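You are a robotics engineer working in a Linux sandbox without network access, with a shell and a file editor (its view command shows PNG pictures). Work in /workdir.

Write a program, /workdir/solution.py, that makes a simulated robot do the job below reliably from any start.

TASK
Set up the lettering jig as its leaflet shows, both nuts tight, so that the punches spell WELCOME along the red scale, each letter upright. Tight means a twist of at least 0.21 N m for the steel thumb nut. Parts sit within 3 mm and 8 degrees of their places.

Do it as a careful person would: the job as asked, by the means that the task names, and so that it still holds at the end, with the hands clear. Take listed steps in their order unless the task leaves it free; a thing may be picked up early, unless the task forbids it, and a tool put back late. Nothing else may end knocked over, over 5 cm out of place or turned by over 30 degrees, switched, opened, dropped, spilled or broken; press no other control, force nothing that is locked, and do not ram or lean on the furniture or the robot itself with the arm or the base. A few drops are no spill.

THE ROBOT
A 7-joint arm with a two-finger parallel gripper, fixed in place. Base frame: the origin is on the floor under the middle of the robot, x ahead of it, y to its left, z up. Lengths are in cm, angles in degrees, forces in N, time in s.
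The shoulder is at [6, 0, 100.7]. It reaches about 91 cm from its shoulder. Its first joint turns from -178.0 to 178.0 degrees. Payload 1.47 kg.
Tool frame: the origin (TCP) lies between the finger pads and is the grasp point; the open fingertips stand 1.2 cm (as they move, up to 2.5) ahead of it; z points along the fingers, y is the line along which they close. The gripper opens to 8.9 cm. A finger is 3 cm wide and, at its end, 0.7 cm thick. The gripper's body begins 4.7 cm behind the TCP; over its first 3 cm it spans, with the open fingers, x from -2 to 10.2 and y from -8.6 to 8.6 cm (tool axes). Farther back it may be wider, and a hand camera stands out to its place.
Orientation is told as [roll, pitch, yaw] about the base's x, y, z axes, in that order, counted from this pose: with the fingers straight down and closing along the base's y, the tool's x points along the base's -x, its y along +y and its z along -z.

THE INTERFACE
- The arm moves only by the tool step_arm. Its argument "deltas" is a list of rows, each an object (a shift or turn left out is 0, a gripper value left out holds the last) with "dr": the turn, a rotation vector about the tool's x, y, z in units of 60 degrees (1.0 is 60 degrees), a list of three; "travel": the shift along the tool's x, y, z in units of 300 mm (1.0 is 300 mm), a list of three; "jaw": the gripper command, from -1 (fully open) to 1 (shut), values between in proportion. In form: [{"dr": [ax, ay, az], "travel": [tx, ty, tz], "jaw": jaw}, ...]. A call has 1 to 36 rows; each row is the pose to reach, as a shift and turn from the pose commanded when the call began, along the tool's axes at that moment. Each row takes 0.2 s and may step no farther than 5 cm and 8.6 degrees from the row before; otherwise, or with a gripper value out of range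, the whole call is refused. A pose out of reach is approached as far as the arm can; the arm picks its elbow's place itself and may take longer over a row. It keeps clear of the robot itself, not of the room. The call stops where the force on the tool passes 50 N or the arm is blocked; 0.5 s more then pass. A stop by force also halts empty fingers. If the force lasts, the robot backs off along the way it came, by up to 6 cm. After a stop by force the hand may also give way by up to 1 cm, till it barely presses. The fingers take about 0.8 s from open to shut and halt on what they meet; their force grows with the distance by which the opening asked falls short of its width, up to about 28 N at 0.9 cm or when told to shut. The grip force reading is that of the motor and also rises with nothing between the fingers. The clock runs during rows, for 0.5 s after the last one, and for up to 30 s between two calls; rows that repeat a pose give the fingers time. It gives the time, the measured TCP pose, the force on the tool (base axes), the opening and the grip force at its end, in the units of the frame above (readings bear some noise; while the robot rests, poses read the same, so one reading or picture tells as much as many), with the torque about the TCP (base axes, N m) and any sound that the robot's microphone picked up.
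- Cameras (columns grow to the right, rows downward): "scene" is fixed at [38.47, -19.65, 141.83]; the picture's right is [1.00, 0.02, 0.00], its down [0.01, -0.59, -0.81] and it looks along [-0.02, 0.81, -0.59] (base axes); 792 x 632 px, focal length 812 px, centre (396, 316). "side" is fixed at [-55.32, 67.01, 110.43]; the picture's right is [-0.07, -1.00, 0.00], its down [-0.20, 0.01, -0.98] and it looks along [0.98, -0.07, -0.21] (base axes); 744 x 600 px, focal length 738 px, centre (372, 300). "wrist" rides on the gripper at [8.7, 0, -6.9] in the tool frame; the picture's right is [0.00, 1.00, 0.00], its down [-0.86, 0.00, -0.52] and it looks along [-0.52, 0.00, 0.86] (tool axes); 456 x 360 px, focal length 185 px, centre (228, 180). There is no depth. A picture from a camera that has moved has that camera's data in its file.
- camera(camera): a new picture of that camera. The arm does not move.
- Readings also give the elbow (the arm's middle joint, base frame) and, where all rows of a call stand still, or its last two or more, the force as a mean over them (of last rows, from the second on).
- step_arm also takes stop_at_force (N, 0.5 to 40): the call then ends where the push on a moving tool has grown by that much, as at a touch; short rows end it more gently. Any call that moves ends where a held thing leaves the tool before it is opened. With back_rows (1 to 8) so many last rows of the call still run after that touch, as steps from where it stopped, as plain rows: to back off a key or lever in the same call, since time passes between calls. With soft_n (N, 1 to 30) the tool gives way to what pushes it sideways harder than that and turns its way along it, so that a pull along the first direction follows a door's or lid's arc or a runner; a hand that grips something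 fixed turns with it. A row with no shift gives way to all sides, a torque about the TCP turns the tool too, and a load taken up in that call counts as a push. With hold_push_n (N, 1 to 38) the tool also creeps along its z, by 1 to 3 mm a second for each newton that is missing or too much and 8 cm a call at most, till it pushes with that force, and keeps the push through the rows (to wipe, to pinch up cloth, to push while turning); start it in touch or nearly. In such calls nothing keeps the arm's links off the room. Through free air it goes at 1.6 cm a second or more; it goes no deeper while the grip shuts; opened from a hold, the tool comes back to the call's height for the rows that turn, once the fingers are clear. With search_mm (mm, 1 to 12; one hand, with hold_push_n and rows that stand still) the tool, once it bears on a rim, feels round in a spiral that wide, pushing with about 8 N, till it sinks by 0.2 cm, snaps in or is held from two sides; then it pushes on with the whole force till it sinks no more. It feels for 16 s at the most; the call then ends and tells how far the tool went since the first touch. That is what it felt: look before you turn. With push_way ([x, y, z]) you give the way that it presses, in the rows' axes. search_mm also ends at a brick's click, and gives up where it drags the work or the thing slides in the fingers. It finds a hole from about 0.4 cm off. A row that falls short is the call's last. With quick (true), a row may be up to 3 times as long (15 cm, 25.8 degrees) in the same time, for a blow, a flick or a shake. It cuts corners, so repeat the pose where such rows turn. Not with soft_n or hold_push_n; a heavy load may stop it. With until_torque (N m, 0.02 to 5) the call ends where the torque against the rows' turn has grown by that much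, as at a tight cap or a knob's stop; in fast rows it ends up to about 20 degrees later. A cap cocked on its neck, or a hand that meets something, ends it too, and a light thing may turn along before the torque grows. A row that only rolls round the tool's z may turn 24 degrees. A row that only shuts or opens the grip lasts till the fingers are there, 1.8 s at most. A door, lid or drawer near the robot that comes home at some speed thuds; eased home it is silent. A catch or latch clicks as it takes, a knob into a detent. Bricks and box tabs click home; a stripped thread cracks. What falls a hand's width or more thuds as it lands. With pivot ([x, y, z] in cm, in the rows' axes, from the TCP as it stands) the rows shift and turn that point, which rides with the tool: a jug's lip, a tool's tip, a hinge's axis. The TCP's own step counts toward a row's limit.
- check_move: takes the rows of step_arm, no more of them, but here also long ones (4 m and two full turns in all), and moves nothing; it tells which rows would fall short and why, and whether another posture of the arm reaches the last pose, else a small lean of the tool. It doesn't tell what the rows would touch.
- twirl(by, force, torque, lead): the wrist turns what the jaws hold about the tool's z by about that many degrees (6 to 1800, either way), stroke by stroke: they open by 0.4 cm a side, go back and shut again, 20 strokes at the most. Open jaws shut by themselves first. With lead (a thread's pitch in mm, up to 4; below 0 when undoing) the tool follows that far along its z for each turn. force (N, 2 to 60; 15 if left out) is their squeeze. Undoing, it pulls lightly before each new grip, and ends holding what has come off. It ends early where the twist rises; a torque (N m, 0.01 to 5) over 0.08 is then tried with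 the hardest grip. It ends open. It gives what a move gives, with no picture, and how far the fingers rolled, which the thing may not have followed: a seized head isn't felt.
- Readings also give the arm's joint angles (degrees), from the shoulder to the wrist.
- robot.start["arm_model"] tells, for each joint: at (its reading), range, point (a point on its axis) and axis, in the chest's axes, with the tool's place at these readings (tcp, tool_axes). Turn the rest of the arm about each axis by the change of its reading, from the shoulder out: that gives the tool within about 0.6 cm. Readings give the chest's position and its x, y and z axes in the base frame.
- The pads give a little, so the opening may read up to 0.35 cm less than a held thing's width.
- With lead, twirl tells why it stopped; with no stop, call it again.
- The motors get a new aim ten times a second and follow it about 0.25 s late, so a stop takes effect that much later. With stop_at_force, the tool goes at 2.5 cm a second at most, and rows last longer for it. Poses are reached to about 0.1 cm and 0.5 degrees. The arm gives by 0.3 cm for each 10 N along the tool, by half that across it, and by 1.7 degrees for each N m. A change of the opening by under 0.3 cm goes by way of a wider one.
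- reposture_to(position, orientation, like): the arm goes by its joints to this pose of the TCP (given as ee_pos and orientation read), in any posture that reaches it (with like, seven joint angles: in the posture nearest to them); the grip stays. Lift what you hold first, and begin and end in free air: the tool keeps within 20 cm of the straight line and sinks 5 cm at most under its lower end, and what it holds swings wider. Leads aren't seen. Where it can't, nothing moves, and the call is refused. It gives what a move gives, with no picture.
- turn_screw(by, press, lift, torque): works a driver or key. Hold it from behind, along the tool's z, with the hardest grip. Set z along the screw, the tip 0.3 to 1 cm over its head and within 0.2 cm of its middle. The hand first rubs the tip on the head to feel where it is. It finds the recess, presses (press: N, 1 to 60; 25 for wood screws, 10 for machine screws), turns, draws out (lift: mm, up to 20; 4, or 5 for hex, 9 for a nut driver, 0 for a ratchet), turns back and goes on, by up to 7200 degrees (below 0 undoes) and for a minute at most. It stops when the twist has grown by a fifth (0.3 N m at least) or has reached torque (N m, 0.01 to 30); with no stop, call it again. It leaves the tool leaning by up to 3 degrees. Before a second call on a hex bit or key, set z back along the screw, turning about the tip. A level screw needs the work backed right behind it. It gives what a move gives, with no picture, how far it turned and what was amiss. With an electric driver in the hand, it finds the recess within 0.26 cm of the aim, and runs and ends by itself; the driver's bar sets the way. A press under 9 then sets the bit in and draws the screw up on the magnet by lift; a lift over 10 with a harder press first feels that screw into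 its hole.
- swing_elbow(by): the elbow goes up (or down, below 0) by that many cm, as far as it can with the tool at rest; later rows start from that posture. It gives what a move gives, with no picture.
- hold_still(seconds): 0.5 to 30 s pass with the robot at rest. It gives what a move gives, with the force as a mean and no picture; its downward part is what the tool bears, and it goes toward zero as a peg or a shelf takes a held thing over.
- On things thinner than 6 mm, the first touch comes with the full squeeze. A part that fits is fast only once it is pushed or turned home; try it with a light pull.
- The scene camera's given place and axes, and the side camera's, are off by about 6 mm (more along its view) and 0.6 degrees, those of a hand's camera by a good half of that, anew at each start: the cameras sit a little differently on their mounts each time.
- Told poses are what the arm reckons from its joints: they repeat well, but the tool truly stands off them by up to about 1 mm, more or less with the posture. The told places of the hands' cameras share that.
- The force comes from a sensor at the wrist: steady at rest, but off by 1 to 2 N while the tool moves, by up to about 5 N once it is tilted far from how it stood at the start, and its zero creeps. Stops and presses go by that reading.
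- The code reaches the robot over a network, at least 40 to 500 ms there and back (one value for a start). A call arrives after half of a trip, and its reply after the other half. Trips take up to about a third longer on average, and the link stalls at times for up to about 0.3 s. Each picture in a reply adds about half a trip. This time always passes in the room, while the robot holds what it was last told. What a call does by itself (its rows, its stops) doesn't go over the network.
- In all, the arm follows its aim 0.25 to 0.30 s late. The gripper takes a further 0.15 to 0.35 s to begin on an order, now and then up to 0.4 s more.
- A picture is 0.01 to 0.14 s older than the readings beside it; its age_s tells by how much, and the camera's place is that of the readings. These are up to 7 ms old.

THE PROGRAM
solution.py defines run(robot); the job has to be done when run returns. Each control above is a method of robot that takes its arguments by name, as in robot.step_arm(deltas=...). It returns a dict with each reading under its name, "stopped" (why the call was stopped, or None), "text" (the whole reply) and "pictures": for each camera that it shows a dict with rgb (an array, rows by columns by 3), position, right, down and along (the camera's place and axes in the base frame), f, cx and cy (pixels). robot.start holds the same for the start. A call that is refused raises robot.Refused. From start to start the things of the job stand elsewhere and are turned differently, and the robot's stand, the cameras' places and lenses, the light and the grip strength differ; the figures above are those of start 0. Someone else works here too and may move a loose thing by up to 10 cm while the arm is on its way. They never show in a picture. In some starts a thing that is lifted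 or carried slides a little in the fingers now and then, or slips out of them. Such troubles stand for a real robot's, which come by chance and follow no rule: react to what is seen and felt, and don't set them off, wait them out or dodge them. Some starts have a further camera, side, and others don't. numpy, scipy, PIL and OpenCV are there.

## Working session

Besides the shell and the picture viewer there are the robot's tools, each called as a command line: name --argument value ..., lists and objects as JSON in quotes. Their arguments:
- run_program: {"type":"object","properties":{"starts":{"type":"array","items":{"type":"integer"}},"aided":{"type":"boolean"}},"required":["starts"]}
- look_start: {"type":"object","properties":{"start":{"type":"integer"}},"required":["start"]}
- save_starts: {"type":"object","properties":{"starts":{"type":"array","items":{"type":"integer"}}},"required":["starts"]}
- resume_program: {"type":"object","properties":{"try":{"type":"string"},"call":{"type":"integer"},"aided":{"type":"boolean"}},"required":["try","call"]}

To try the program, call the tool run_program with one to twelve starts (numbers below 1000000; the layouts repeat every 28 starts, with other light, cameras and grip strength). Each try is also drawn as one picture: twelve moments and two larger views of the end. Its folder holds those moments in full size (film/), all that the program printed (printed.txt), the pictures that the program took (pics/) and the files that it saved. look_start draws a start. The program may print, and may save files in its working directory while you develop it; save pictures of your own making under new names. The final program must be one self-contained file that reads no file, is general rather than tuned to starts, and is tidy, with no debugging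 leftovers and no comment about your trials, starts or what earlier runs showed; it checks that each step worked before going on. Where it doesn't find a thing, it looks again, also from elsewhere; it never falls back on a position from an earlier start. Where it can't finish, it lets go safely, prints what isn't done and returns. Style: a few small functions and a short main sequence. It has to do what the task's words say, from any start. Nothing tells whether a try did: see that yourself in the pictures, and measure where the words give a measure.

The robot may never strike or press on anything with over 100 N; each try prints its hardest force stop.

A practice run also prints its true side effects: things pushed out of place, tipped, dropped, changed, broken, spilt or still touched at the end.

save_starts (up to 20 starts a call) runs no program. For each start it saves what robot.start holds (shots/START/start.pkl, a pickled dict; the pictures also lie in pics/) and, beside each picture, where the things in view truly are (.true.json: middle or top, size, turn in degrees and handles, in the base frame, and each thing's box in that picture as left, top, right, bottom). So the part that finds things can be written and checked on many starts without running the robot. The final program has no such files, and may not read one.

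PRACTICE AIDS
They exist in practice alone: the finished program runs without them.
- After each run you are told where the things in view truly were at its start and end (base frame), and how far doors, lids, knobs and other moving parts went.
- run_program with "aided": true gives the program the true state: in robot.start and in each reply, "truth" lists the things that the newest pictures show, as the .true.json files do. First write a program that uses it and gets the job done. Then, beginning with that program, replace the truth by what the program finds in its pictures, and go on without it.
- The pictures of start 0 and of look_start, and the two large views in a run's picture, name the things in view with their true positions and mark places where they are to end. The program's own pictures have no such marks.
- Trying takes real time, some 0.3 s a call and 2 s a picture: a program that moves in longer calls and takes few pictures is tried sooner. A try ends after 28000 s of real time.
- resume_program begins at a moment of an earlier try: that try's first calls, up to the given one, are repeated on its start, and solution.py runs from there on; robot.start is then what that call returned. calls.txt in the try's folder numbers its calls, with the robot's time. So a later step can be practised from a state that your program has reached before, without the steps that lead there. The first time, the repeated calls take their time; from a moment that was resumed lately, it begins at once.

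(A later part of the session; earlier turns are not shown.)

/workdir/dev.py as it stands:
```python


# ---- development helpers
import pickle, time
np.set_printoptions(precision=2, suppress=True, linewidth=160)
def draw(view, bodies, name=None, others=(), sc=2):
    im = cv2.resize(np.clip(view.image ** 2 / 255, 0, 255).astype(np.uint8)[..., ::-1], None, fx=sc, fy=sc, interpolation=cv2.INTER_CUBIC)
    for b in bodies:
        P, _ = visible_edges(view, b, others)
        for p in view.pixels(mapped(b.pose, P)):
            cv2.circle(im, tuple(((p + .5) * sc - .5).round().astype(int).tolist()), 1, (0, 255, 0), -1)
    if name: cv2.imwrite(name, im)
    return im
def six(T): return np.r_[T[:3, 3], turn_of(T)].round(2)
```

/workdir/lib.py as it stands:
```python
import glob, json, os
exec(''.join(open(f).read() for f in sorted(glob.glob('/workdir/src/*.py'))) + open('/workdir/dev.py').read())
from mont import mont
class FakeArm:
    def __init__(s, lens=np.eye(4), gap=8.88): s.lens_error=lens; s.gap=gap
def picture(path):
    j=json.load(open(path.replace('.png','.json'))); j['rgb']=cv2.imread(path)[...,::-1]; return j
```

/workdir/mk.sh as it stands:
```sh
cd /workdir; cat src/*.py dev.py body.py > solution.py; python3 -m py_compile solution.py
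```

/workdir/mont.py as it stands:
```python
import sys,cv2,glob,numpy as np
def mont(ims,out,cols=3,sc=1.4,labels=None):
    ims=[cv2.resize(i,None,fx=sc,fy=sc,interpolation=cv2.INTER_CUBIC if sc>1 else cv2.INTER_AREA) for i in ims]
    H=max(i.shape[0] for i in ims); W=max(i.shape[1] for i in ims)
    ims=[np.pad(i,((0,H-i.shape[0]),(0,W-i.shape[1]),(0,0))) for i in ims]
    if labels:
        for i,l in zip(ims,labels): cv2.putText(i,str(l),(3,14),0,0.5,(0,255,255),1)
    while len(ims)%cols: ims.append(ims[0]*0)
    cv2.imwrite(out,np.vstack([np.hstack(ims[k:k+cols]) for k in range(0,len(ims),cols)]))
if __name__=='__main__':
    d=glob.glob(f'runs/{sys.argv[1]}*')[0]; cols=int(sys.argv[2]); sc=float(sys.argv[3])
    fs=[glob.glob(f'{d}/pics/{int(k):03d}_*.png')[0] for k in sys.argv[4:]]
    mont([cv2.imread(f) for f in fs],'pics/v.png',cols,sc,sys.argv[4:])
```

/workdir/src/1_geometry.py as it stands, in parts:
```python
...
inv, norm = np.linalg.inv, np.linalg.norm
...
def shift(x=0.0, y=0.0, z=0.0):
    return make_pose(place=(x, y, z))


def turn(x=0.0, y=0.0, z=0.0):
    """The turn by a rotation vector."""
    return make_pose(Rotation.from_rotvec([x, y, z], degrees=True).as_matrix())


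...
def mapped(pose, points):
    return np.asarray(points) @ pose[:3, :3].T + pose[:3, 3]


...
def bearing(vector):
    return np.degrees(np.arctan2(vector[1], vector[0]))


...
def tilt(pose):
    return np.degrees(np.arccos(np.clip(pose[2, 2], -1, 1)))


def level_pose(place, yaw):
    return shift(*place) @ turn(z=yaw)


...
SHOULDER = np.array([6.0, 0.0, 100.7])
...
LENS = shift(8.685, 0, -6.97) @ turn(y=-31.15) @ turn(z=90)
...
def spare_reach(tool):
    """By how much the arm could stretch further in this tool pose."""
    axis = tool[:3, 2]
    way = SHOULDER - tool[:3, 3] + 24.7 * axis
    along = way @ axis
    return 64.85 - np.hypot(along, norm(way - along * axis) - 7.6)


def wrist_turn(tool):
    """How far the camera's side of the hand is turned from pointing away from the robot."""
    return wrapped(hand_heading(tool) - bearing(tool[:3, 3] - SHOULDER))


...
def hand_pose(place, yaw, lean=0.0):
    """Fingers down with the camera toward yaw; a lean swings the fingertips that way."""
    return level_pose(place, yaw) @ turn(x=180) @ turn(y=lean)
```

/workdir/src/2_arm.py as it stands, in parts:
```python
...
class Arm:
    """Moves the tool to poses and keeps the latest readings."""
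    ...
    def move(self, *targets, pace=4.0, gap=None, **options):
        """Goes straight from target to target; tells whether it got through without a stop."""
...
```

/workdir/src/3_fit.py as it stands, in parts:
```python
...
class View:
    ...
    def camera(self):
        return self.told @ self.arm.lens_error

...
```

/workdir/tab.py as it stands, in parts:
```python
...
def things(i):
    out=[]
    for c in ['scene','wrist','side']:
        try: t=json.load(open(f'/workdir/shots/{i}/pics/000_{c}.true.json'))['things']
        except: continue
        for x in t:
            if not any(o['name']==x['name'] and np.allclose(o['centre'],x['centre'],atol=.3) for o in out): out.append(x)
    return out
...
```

View /workdir/pics/v.png

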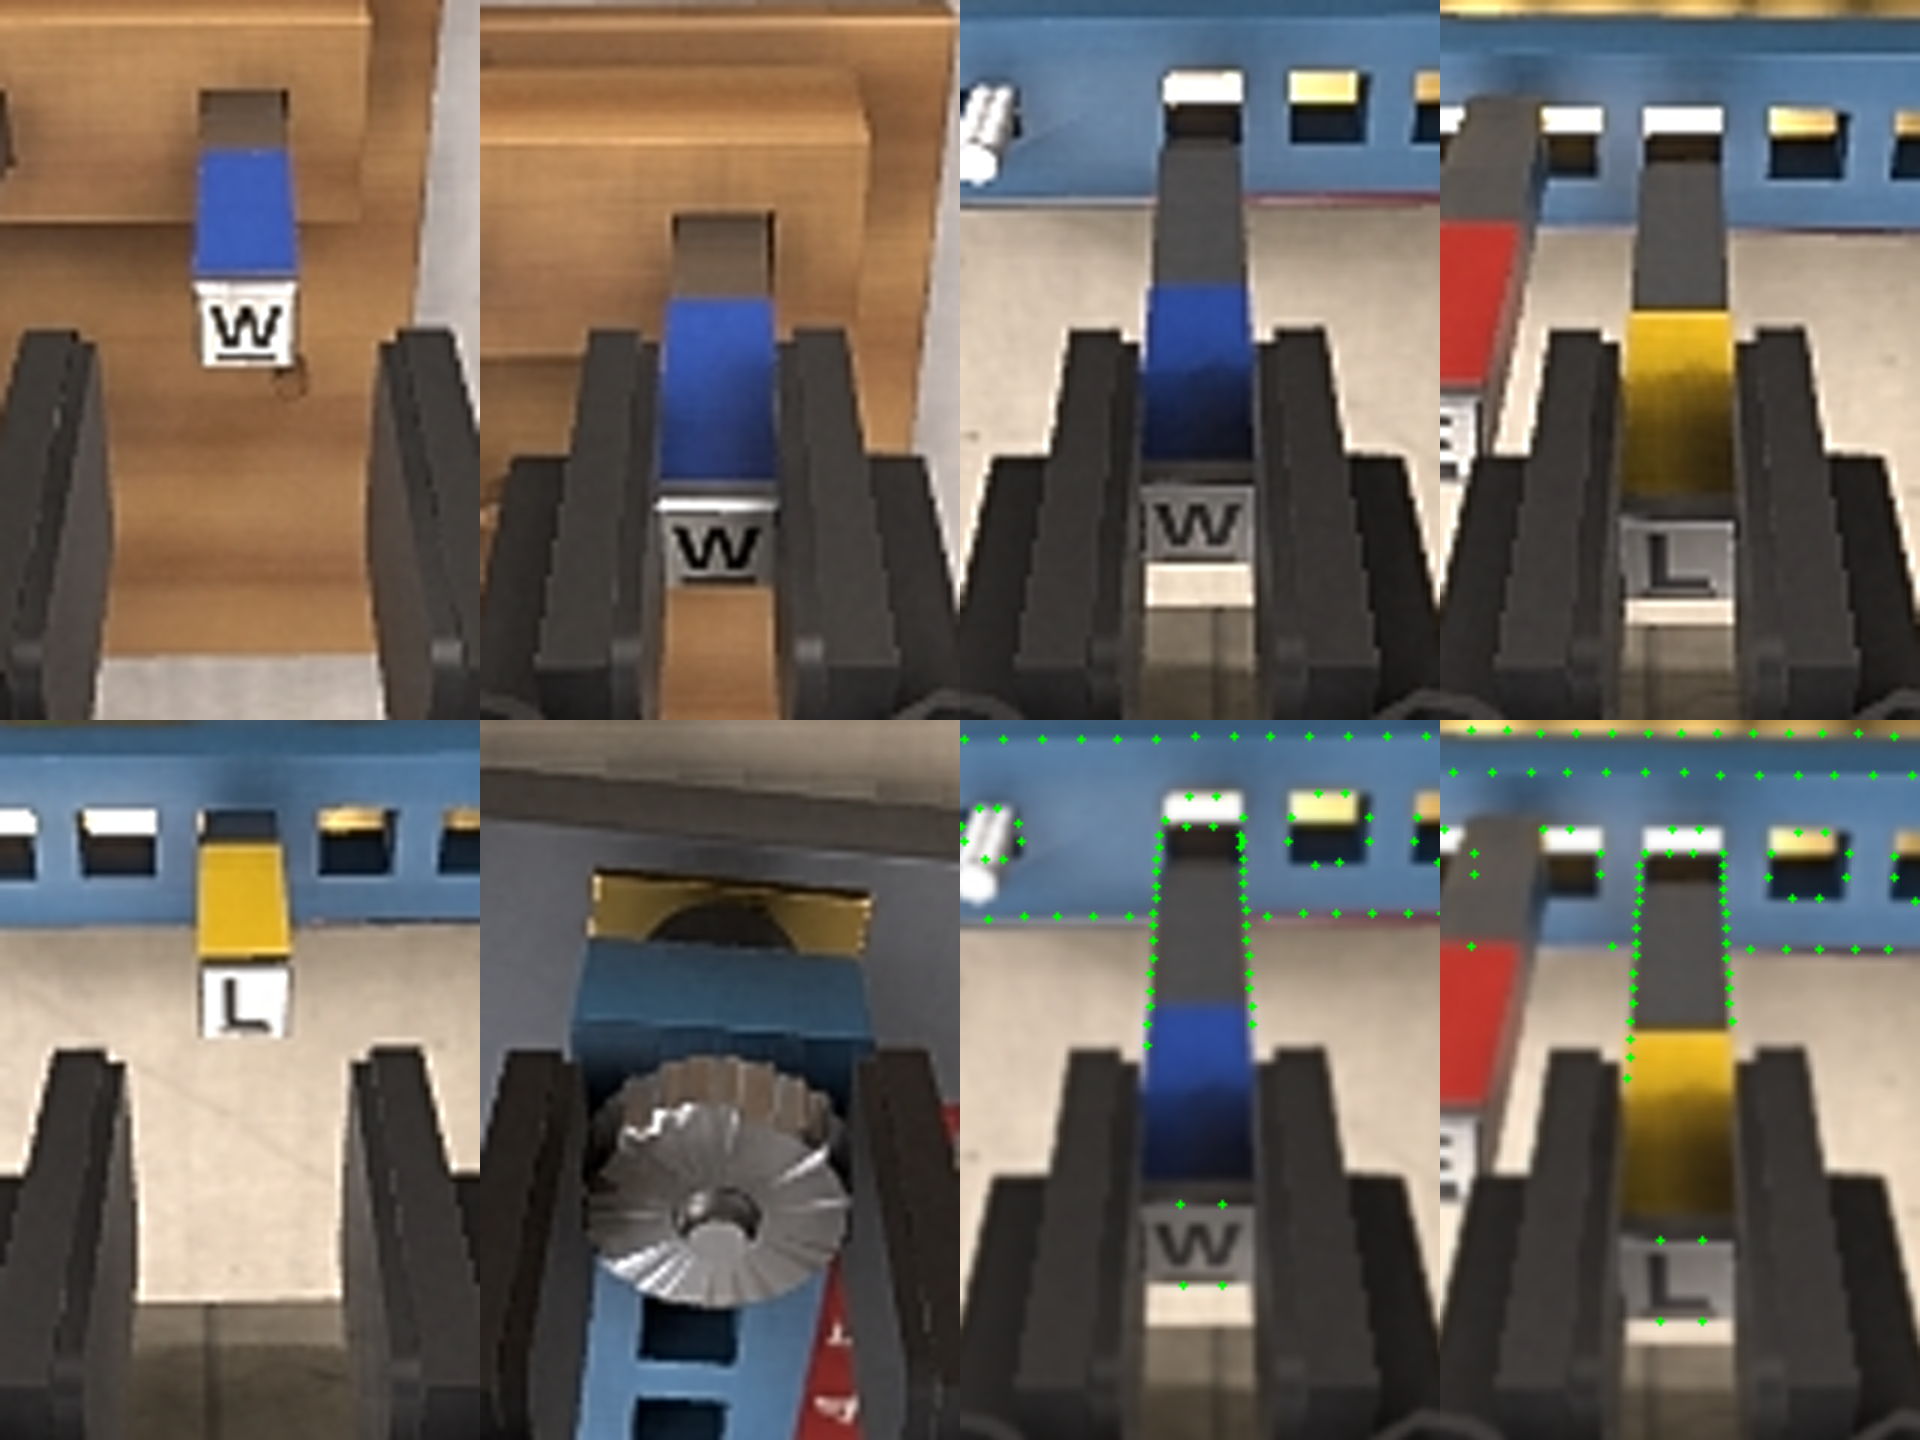

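```bash
cd /workdir && python3 - <<'EOF'
from lib import *
import tab
for i in range(40):
    s=pickle.load(open(f'shots/{i}/start.pkl','rb')); c=s['pictures']['scene']
    p,a=np.array(c['position']),np.array(c['along']); hit=p+a*(75-p[2])/a[2]
    T=tab.things(i); pl=[x for x in T if x['name']=='blank door plate'][0]
    P=level_pose(pl['centre'],pl['yaw'])@shift(8,6.6,0)
    print(i,np.round(s['ee_pos'],0),np.round(s['orientation'],0),'chest',np.round(s['chest position'],1),'hit',hit.round(0),'in board',mapped(inv(P),hit).round(0)[:2],'f',round(s['pictures']['wrist']['f']),s['pictures']['wrist']['rgb'].shape[:2],round(s['finger_gap'],2))
print(s.keys()); print(s['arm_model'])
EOF
```

```text
0 [ 16.  50. 104.] [ 0.  0. -0.] chest [ -0.   -0.  100.7] hit [36. 72. 75.] in board [-26.  10.] f 185 (360, 456) 8.88
1 [ 42.  33. 105.] [ 0.  0. -0.] chest [  0.    0.  100.7] hit [54. 36. 75.] in board [-7.  7.] f 185 (360, 456) 8.89
2 [ 18.  36. 101.] [0. 0. 0.] chest [  0.   -0.  100.7] hit [28. 67. 75.] in board [-28.   9.] f 185 (360, 456) 8.88
3 [46. -6. 98.] [0. 0. 0.] chest [  0.   -0.  100.7] hit [41. 51. 75.] in board [-22.   2.] f 185 (360, 456) 8.87
4 [28. 40. 99.] [0. 0. 0.] chest [ -0.    0.  100.7] hit [38. 58. 75.] in board [-24.   7.] f 185 (360, 456) 8.88
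5 [  6.  44. 102.] [0. 0. 0.] chest [ -0.    0.  100.7] hit [30. 52. 75.] in board [-25.   7.] f 185 (360, 456) 8.88
6 [ 44.  23. 102.] [0. 0. 0.] chest [  0.    0.  100.7] hit [55. 50. 75.] in board [-1. 10.] f 185 (360, 456) 8.88
7 [ 25.  40. 108.] [-0.  0.  0.] chest [  0.    0.  100.7] hit [41. 64. 75.] in board [-26.   8.] f 185 (360, 456) 8.89
8 [21. 44. 99.] [0. 0. 0.] chest [  0.    0.  100.7] hit [38. 45. 75.] in board [-20.   3.] f 185 (360, 456) 8.87
9 [ 38. -29. 101.] [0. 0. 0.] chest [  0.    0.  100.7] hit [ 85. -15.  75.] in board [-1. 17.] f 185 (360, 456) 8.89
10 [ 38.  26. 108.] [0. 0. 0.] chest [ -0.    0.  100.7] hit [54. 41. 75.] in board [-1.  6.] f 185 (360, 456) 8.88
11 [ 22.  45. 107.] [0. 0. 0.] chest [  0.   -0.  100.7] hit [31. 54. 75.] in board [-21.   4.] f 185 (360, 456) 8.88
12 [ 26.  40. 100.] [0. 0. 0.] chest [ -0.   -0.  100.7] hit [49. 42. 75.] in board [1. 9.] f 185 (360, 456) 8.88
13 [ 46.   7. 105.] [0. 0. 0.] chest [ -0.    0.  100.7] hit [54. 47. 75.] in board [ 1. 10.] f 185 (360, 456) 8.88
14 [ 43.  32. 100.] [0. 0. 0.] chest [ -0.   -0.  100.7] hit [43. 29. 75.] in board [-5. -0.] f 185 (360, 456) 8.88
15 [ 22.  39. 104.] [0. 0. 0.] chest [  0.    0.  100.7] hit [35. 49. 75.] in board [-20.   3.] f 185 (360, 456) 8.88
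16 [ 46.   7. 101.] [0. 0. 0.] chest [ -0.    0.  100.7] hit [62. 43. 75.] in board [-1. 13.] f 185 (360, 456) 8.88
17 [ 46.  -1. 102.] [0. 0. 0.] chest [ -0.    0.  100.7] hit [59. 45. 75.] in board [-5. 18.] f 185 (360, 456) 8.88
18 [ 45.  29. 102.] [ 0. -0.  0.] chest [ -0.   -0.  100.7] hit [55. 47. 75.] in board [-3.  5.] f 185 (360, 456) 8.87
19 [ 42.   1. 105.] [0. 0. 0.] chest [ -0.    0.  100.7] hit [58. 45. 75.] in board [4. 7.] f 185 (360, 456) 8.88
20 [ 37.  13. 101.] [ 0. -0.  0.] chest [  0.   -0.  100.7] hit [52. 37. 75.] in board [7. 5.] f 185 (360, 456) 8.88
21 [ 32.  30. 104.] [0. 0. 0.] chest [ -0.    0.  100.7] hit [45. 42. 75.] in board [-1.  9.] f 185 (360, 456) 8.89
22 [ 6. 42. 98.] [0. 0. 0.] chest [ -0.   -0.  100.7] hit [36. 65. 75.] in board [-26.  11.] f 185 (360, 456) 8.88
23 [ 21.  46. 100.] [0. 0. 0.] chest [  0.    0.  100.7] hit [39. 50. 75.] in board [-22.   8.] f 185 (360, 456) 8.88
24 [10. 39. 98.] [0. 0. 0.] chest [ -0.    0.  100.7] hit [33. 63. 75.] in board [-26.   6.] f 185 (360, 456) 8.88
25 [ 18.  33. 102.] [0. 0. 0.] chest [ -0.    0.  100.7] hit [35. 64. 75.] in board [-26.   8.] f 185 (360, 456) 8.88
26 [ 23.  33. 103.] [0. 0. 0.] chest [ -0.   -0.  100.7] hit [29. 45. 75.] in board [-22.   0.] f 185 (360, 456) 8.87
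27 [ 37.  12. 107.] [ 0. -0.  0.] chest [  0.   -0.  100.7] hit [29. 56. 75.] in board [-29.   4.] f 185 (360, 456) 8.88
28 [ 45.  11. 103.] [0. 0. 0.] chest [  0.    0.  100.7] hit [53. 52. 75.] in board [1. 7.] f 185 (360, 456) 8.87
29 [40. 34. 99.] [-0.  0. -0.] chest [ -0.   -0.  100.7] hit [41. 48. 75.] in board [-25.   7.] f 185 (360, 456) 8.87
30 [ 43.  22. 103.] [0. 0. 0.] chest [ -0.    0.  100.7] hit [57. 50. 75.] in board [ 4. 18.] f 185 (360, 456) 8.88
31 [ 38.  14. 109.] [0. 0. 0.] chest [  0.   -0.  100.7] hit [66. 42. 75.] in board [ 2. 14.] f 185 (360, 456) 8.88
32 [ 10.  45. 106.] [0. 0. 0.] chest [  0.    0.  100.7] hit [40. 55. 75.] in board [-21.   6.] f 185 (360, 456) 8.89
33 [40. 14. 99.] [0. 0. 0.] chest [ -0.   -0.  100.7] hit [57. 39. 75.] in board [ 2. 17.] f 185 (360, 456) 8.88
34 [ 42.  33. 102.] [0. 0. 0.] chest [  0.   -0.  100.7] hit [50. 49. 75.] in board [-3.  6.] f 185 (360, 456) 8.87
35 [ 38.  37. 106.] [0. 0. 0.] chest [ -0.    0.  100.7] hit [39. 62. 75.] in board [-25.   5.] f 185 (360, 456) 8.89
36 [ 40.  24. 106.] [0. 0. 0.] chest [ -0.    0.  100.7] hit [52. 30. 75.] in board [-0.  2.] f 185 (360, 456) 8.88
37 [ 39.  -2. 107.] [ 0.  0. -0.] chest [ -0.   -0.  100.7] hit [ 76. -10.  75.] in board [-5.  8.] f 185 (360, 456) 8.87
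38 [ 17.  35. 100.] [ 0.  0. -0.] chest [  0.   -0.  100.7] hit [42. 60. 75.] in board [-23.  11.] f 185 (360, 456) 8.89
39 [ 42.  31. 104.] [0. 0. 0.] chest [ -0.   -0.  100.7] hit [47. 38. 75.] in board [1. 4.] f 185 (360, 456) 8.87
dict_keys(['stopped', 'text', 't', 'ee_pos', 'orientation', 'ft_force', 'torque', 'finger_gap', 'finger_force', 'joint angles', 'elbow', 'chest position', 'chest axes', 'pictures', 'arm_model'])
{'at': [40.34, -2.13, 0.33, 107.13, -0.02, 74.98, -139.42], 'range': [[-175.0, 175.0], [-116.0, 118.0], [-175.0, 175.0], [-3.0, 181.0], [-175.0, 175.0], [-95.0, 178.0], [-175.0, 175.0]], 'point': [[6.0, 0.0, 0.0], [6.0, 0.0, 0.0], [5.17, -0.7, 29.28], [9.15, 2.71, 29.47], [35.76, 25.58, 28.09], [35.76, 25.58, 28.09], [41.53, 30.53, 18.4]], 'axis': [[0.0, 0.0, 1.0], [-0.6473, 0.7622, 0.0], [-0.0283, -0.024, 0.9993], [-0.6517, 0.7585, -0.0002], [0.7327, 0.6294, -0.2589], [-0.6518, 0.7584, -0.0006], [0.0005, -0.0003, -1.0]], 'slides': [False, False, False, False, False, False, False], 'tcp': [41.54, 30.53, 3.42], 'tool_axes': [[-1.0, -0.0017, -0.0005], [-0.0017, 1.0, -0.0003], [0.0005, -0.0003, -1.0]]}
```

```bash
cd /workdir && cat >> src/1_geometry.py <<'EOF'


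def within_reach(tool):
    return spare_reach(tool) > 0.8 and abs(wrist_turn(tool)) < 150


def tipped(tool, pivot, angle):
    """The tool pose swung about a point, so that the wrist comes nearer to the robot."""
    frame = level_pose(pivot, bearing(pivot - SHOULDER))
    return frame @ turn(y=-angle) @ inv(frame) @ tool


def viewpoint(target, distance, side=0.0, lean=0.0):
    """A tool pose in reach that shows the target clear of the fingers, with the camera turned to a side."""
    sight = mapped(LENS, distance * np.array([0, -0.26, 0.966]))
    tool = hand_pose(target, bearing(target - SHOULDER) + side, lean) @ shift(*-sight)
    poses = [tipped(tool, target, angle) for angle in range(0, 46, 3)]
    return next(filter(within_reach, poses), poses[-1])
EOF
cat > body.py <<'EOF'
def run(robot):
    a=Arm(robot); log=[]; T=[]
    def shot(tag):
        r=robot.camera(camera='wrist'); log.append((tag,r['pictures']['wrist'],a.gap)); T.extend(r['truth'])
    c=robot.start['pictures']['scene']; p,d=np.array(c['position']),np.array(c['along']); hit=p+d*(75-p[2])/d[2]
    way=hit-SHOULDER; 
    for k,b in enumerate((-12,12)):
        t=mapped(level_pose((6,0,75),bearing(way)+b),(68,0,0)); V=viewpoint(t,44,0,22)
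        (a.move if k else a.repose)(V); shot('over')
    get=lambda n:[t for t in T if t['name']==n][0]
    pl=get('blank door plate'); B=level_pose((*pl['centre'][:2],75),pl['yaw'])@shift(8,6.6,0); A=np.array([*get('jig anvil')['centre'][:2],76])
    for tag,t,dist,side,lean in [('anvil',A,23,70,0),('anvil',A,22,0,25),('anvil',A,23,-70,0)]+[('board',mapped(B,(u,v,0)),24,s,l) for u,v,s,l in ((-11,-5,0,20),(-11,9,-50,0),(12,9,50,0),(12,-5,0,20))]:
        V=viewpoint(t,dist,side,lean); a.move(V); shot(tag); print(tag,norm((a.tool-V)[:3,3]).round(1),round(180-tilt(V)),np.round(a.joints),a.stopped)
    pickle.dump((log,T),open('log.pkl','wb'))
EOF
sh mk.sh
```

```text
(no output)
```

run_program --starts '[0,9]' --aided true

```text
start 0: the program ran to its end; ended at 27 s after 18 calls; force stops 0; side effects: none; picture: runs/020_start0/film.png
truly, at the start (base frame, cm): blank door plate middle [37.2, 48.0, 75.9], turned -44.0 degrees; blue guide bar middle [45.0, 47.8, 76.6], turned -49.0 degrees; black spacer middle [48.8, 31.7, 75.1], turned -61.0 degrees; black spacer middle [57.3, 38.0, 75.5], turned 139.0 degrees; green letter punch middle [42.9, 61.4, 78.4], turned -44.0 degrees; red letter punch middle [46.0, 58.4, 78.4], turned -44.0 degrees; red letter punch middle [49.2, 55.3, 78.4], turned -44.0 degrees; yellow letter punch middle [52.4, 52.3, 78.4], turned -44.0 degrees; purple letter punch middle [55.5, 49.2, 78.4], turned -44.0 degrees; orange letter punch middle [61.9, 43.1, 78.4], turned -44.0 degrees; blue letter punch middle [65.0, 40.1, 78.4], turned -44.0 degrees; steel thumb nut middle [51.9, 34.7, 75.4], turned -44.0 degrees; steel thumb nut middle [33.5, 42.8, 74.6], turned 46.0 degrees; white letter punch middle [39.7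, 64.5, 78.4], turned -44.0 degrees; jig anvil middle [24.7, 75.0, 77.3], turned -45.0 degrees; punch board middle [47.5, 47.2, 75.5], turned -44.0 degrees
truly, at the end (base frame, cm): blank door plate middle [37.2, 48.0, 75.9], turned -44.0 degrees; blue guide bar middle [45.0, 47.8, 76.6], turned -49.0 degrees; black spacer middle [48.8, 31.7, 75.1], turned -61.0 degrees; black spacer middle [57.3, 38.0, 75.5], turned 139.0 degrees; green letter punch middle [42.9, 61.4, 78.4], turned -44.0 degrees; red letter punch middle [46.0, 58.4, 78.4], turned -44.0 degrees; red letter punch middle [49.2, 55.3, 78.4], turned -44.0 degrees; yellow letter punch middle [52.4, 52.3, 78.4], turned -44.0 degrees; purple letter punch middle [55.5, 49.2, 78.4], turned -44.0 degrees; orange letter punch middle [61.9, 43.1, 78.4], turned -44.0 degrees; blue letter punch middle [65.0, 40.1, 78.4], turned -44.0 degrees; steel thumb nut middle [51.9, 34.7, 75.4], turned -44.0 degrees; steel thumb nut middle [33.5, 42.8, 74.6], turned 46.0 degrees; pink letter punch middle [58.7, 46.2, 78.4], turned -44.0 degrees; punch board middle [47.5, 47.2, 75.5], turned -44.0 degrees; bag of polishing chalk middle [68.8, 52.3, 74.7]
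anvil 0.2 12 [ 63.  52.  22.  55. -20.  64. -64.] None
anvil 0.1 25 [70. 33.  7. 97. -8. 26.  6.] None
anvil 0.1 12 [81. 50. -5. 56.  4. 62. 70.] None
board 0.0 20 [ 61.   4.  -1. 133.   1.  23.  -1.] None
board 0.0 3 [62. 55. -9. 44.  8. 78. 49.] None
board 0.2 3 [ 36.  52.   3.  49.  -2.  76. -51.] None
board 0.1 20 [ 40.   2.  -3. 134.   1.  23.  -0.] None

start 9: the program ran to its end; ended at 28 s after 18 calls; force stops 0; side effects: none; picture: runs/020_start9/film.png
truly, at the start (base frame, cm): blank door plate middle [61.4, -6.6, 75.9], turned -93.0 degrees; blue guide bar middle [68.0, -6.9, 76.6], turned -93.0 degrees; black spacer middle [70.2, -32.3, 75.5], turned 35.0 degrees; black spacer middle [62.1, -20.8, 75.5], turned 4.0 degrees; green letter punch middle [75.3, -2.0, 78.4], turned -93.0 degrees; red letter punch middle [75.1, -6.4, 78.4], turned -93.0 degrees; red letter punch middle [74.9, -10.8, 78.4], turned -93.0 degrees; yellow letter punch middle [74.7, -15.2, 78.4], turned -93.0 degrees; purple letter punch middle [74.5, -19.6, 78.4], turned -93.0 degrees; orange letter punch middle [74.1, -28.4, 78.4], turned -93.0 degrees; blue letter punch middle [73.9, -32.8, 78.4], turned -93.0 degrees; steel thumb nut middle [69.4, -26.5, 75.4], turned -48.0 degrees; steel thumb nut middle [60.9, -28.8, 75.4], turned 162.0 degrees; pink letter punch middle [74.3, -24.0, 78.4], turned -93.0 degrees; punch board middle [67.7, -14.9, 75.5], turned -93.0 degrees
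truly, at the end (base frame, cm): blank door plate middle [61.4, -6.6, 75.9], turned -93.0 degrees; blue guide bar middle [68.0, -6.9, 76.6], turned -93.0 degrees; black spacer middle [70.2, -32.3, 75.5], turned 35.0 degrees; black spacer middle [62.1, -20.8, 75.5], turned 4.0 degrees; green letter punch middle [75.3, -2.0, 78.4], turned -93.0 degrees; red letter punch middle [75.1, -6.4, 78.4], turned -93.0 degrees; red letter punch middle [74.9, -10.8, 78.4], turned -93.0 degrees; yellow letter punch middle [74.7, -15.2, 78.4], turned -93.0 degrees; purple letter punch middle [74.5, -19.6, 78.4], turned -93.0 degrees; orange letter punch middle [74.1, -28.4, 78.4], turned -93.0 degrees; blue letter punch middle [73.9, -32.8, 78.4], turned -93.0 degrees; steel thumb nut middle [69.4, -26.5, 75.4], turned -48.0 degrees; steel thumb nut middle [60.9, -28.8, 75.4], turned 162.0 degrees; pink letter punch middle [74.3, -24.0, 78.4], turned -93.0 degrees; punch board middle [67.7, -14.9, 75.5], turned -93.0 degrees; bag of polishing chalk middle [85.6, -26.7, 74.7]
anvil 0.0 0 [ 12.  45.   7.  62.  -5.  74. -70.] None
anvil 0.1 25 [ 24.  17.  -6. 122.   6.  16.  -4.] None
anvil 0.0 0 [ 30.  46. -18.  61.  13.  75.  66.] None
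board 0.0 20 [ 20.   0. -24. 137.   0.  22.  -1.] None
board 0.1 3 [ 11.  50. -25.  56.  20.  74.  43.] None
board 0.1 6 [-18.  55. -12.  46.  10.  74. -55.] None
board 0.1 20 [  3.   9. -28. 127.   9.  25.  -6.] None
```

```bash
cd /workdir; python3 - <<'EOF'
from lib import *
log,T=pickle.load(open(sorted(glob.glob('runs/*_start0/log.pkl'))[-1],'rb'))
mont([p['rgb'][...,::-1] for _,p,_ in log],'pics/v.png',3,1.3)
EOF
```

```text
(no output)
```

View /workdir/pics/v.png

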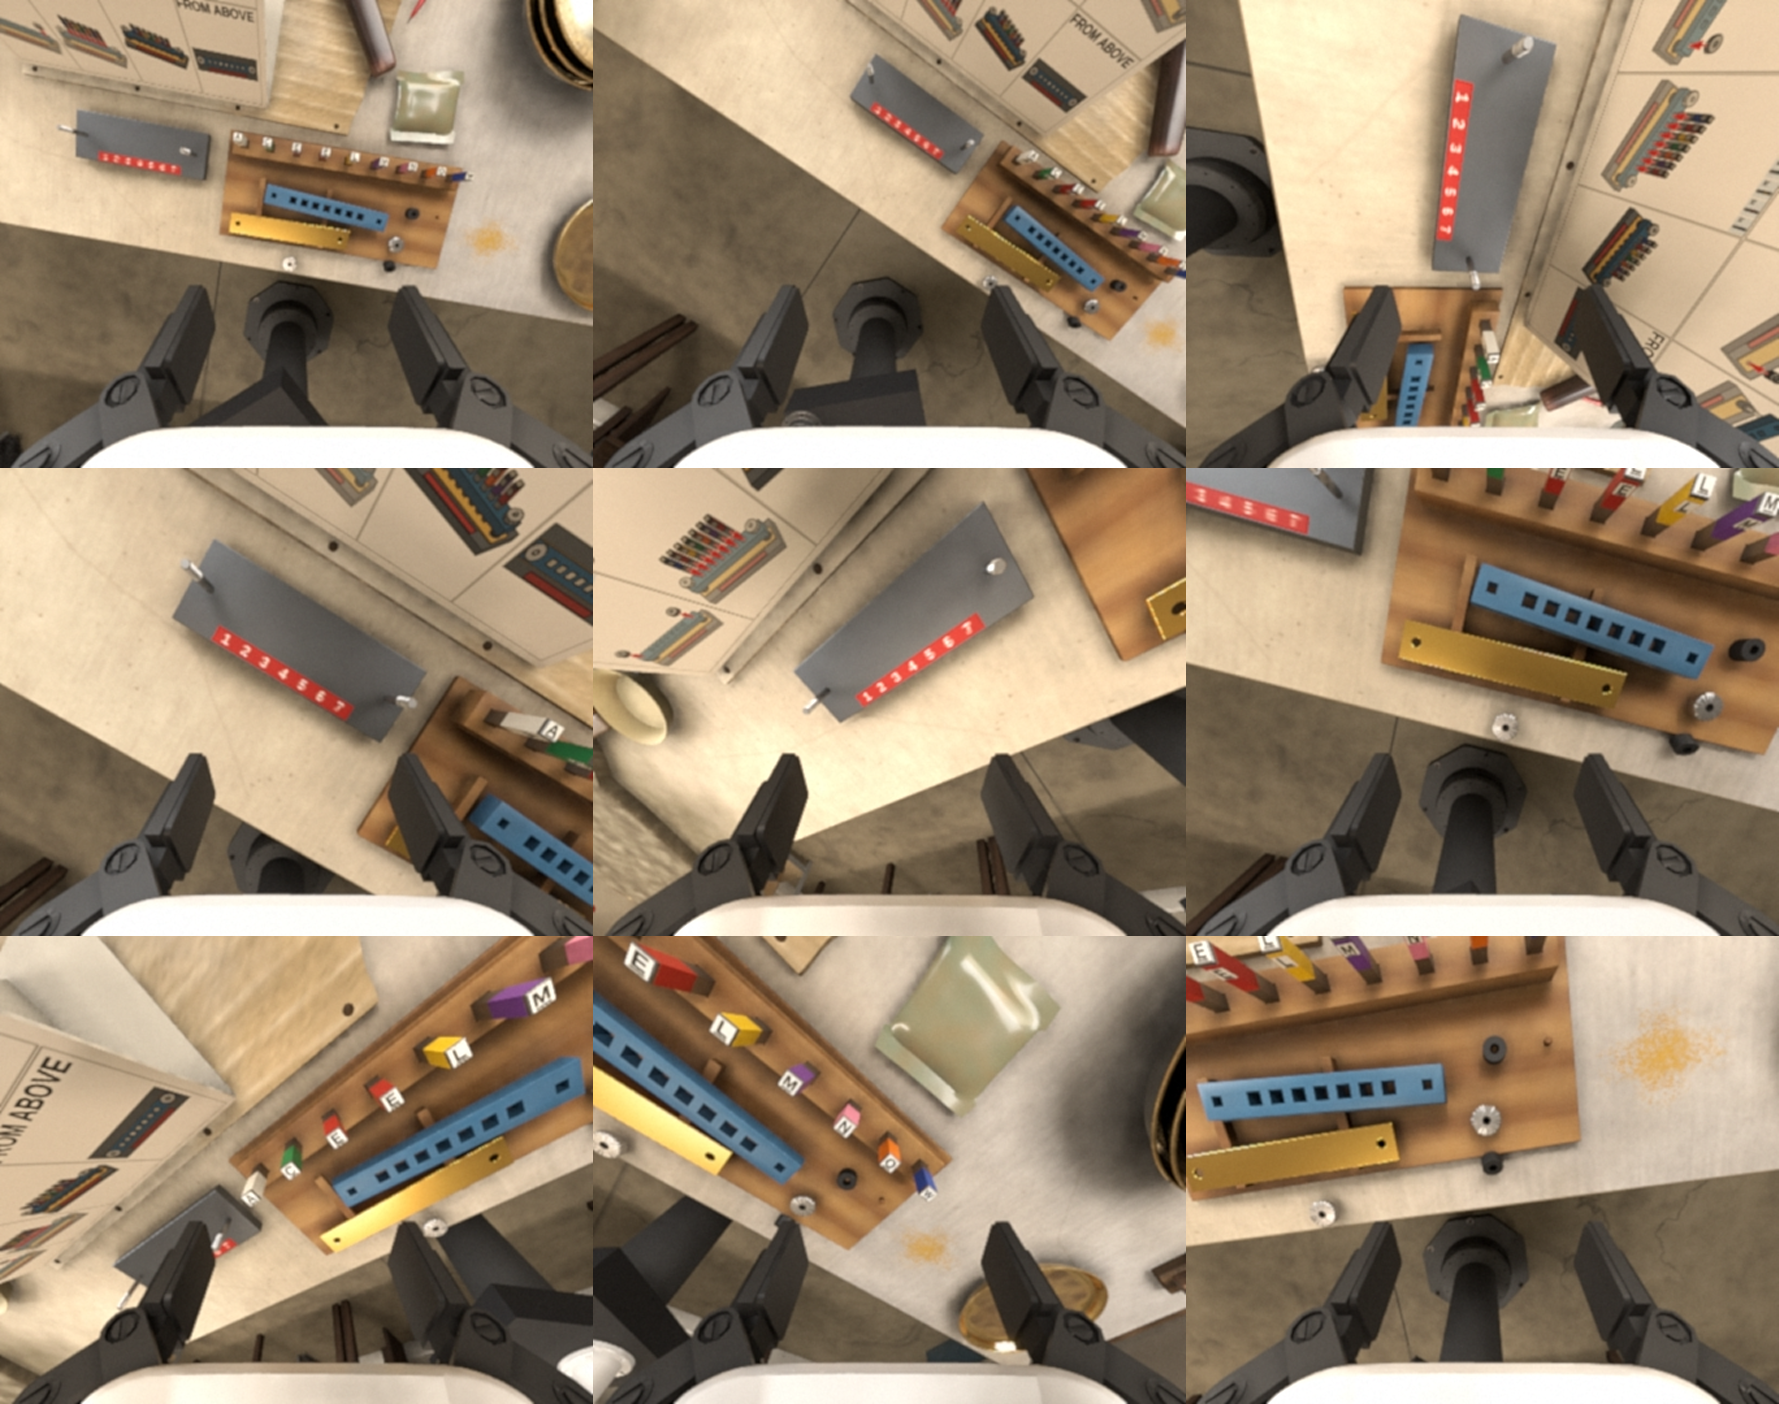

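```bash
cd /workdir && sed -i 's/shot(tag); print(tag.*$/shot(tag)/' body.py && sh mk.sh
```

```text
(no output)
```

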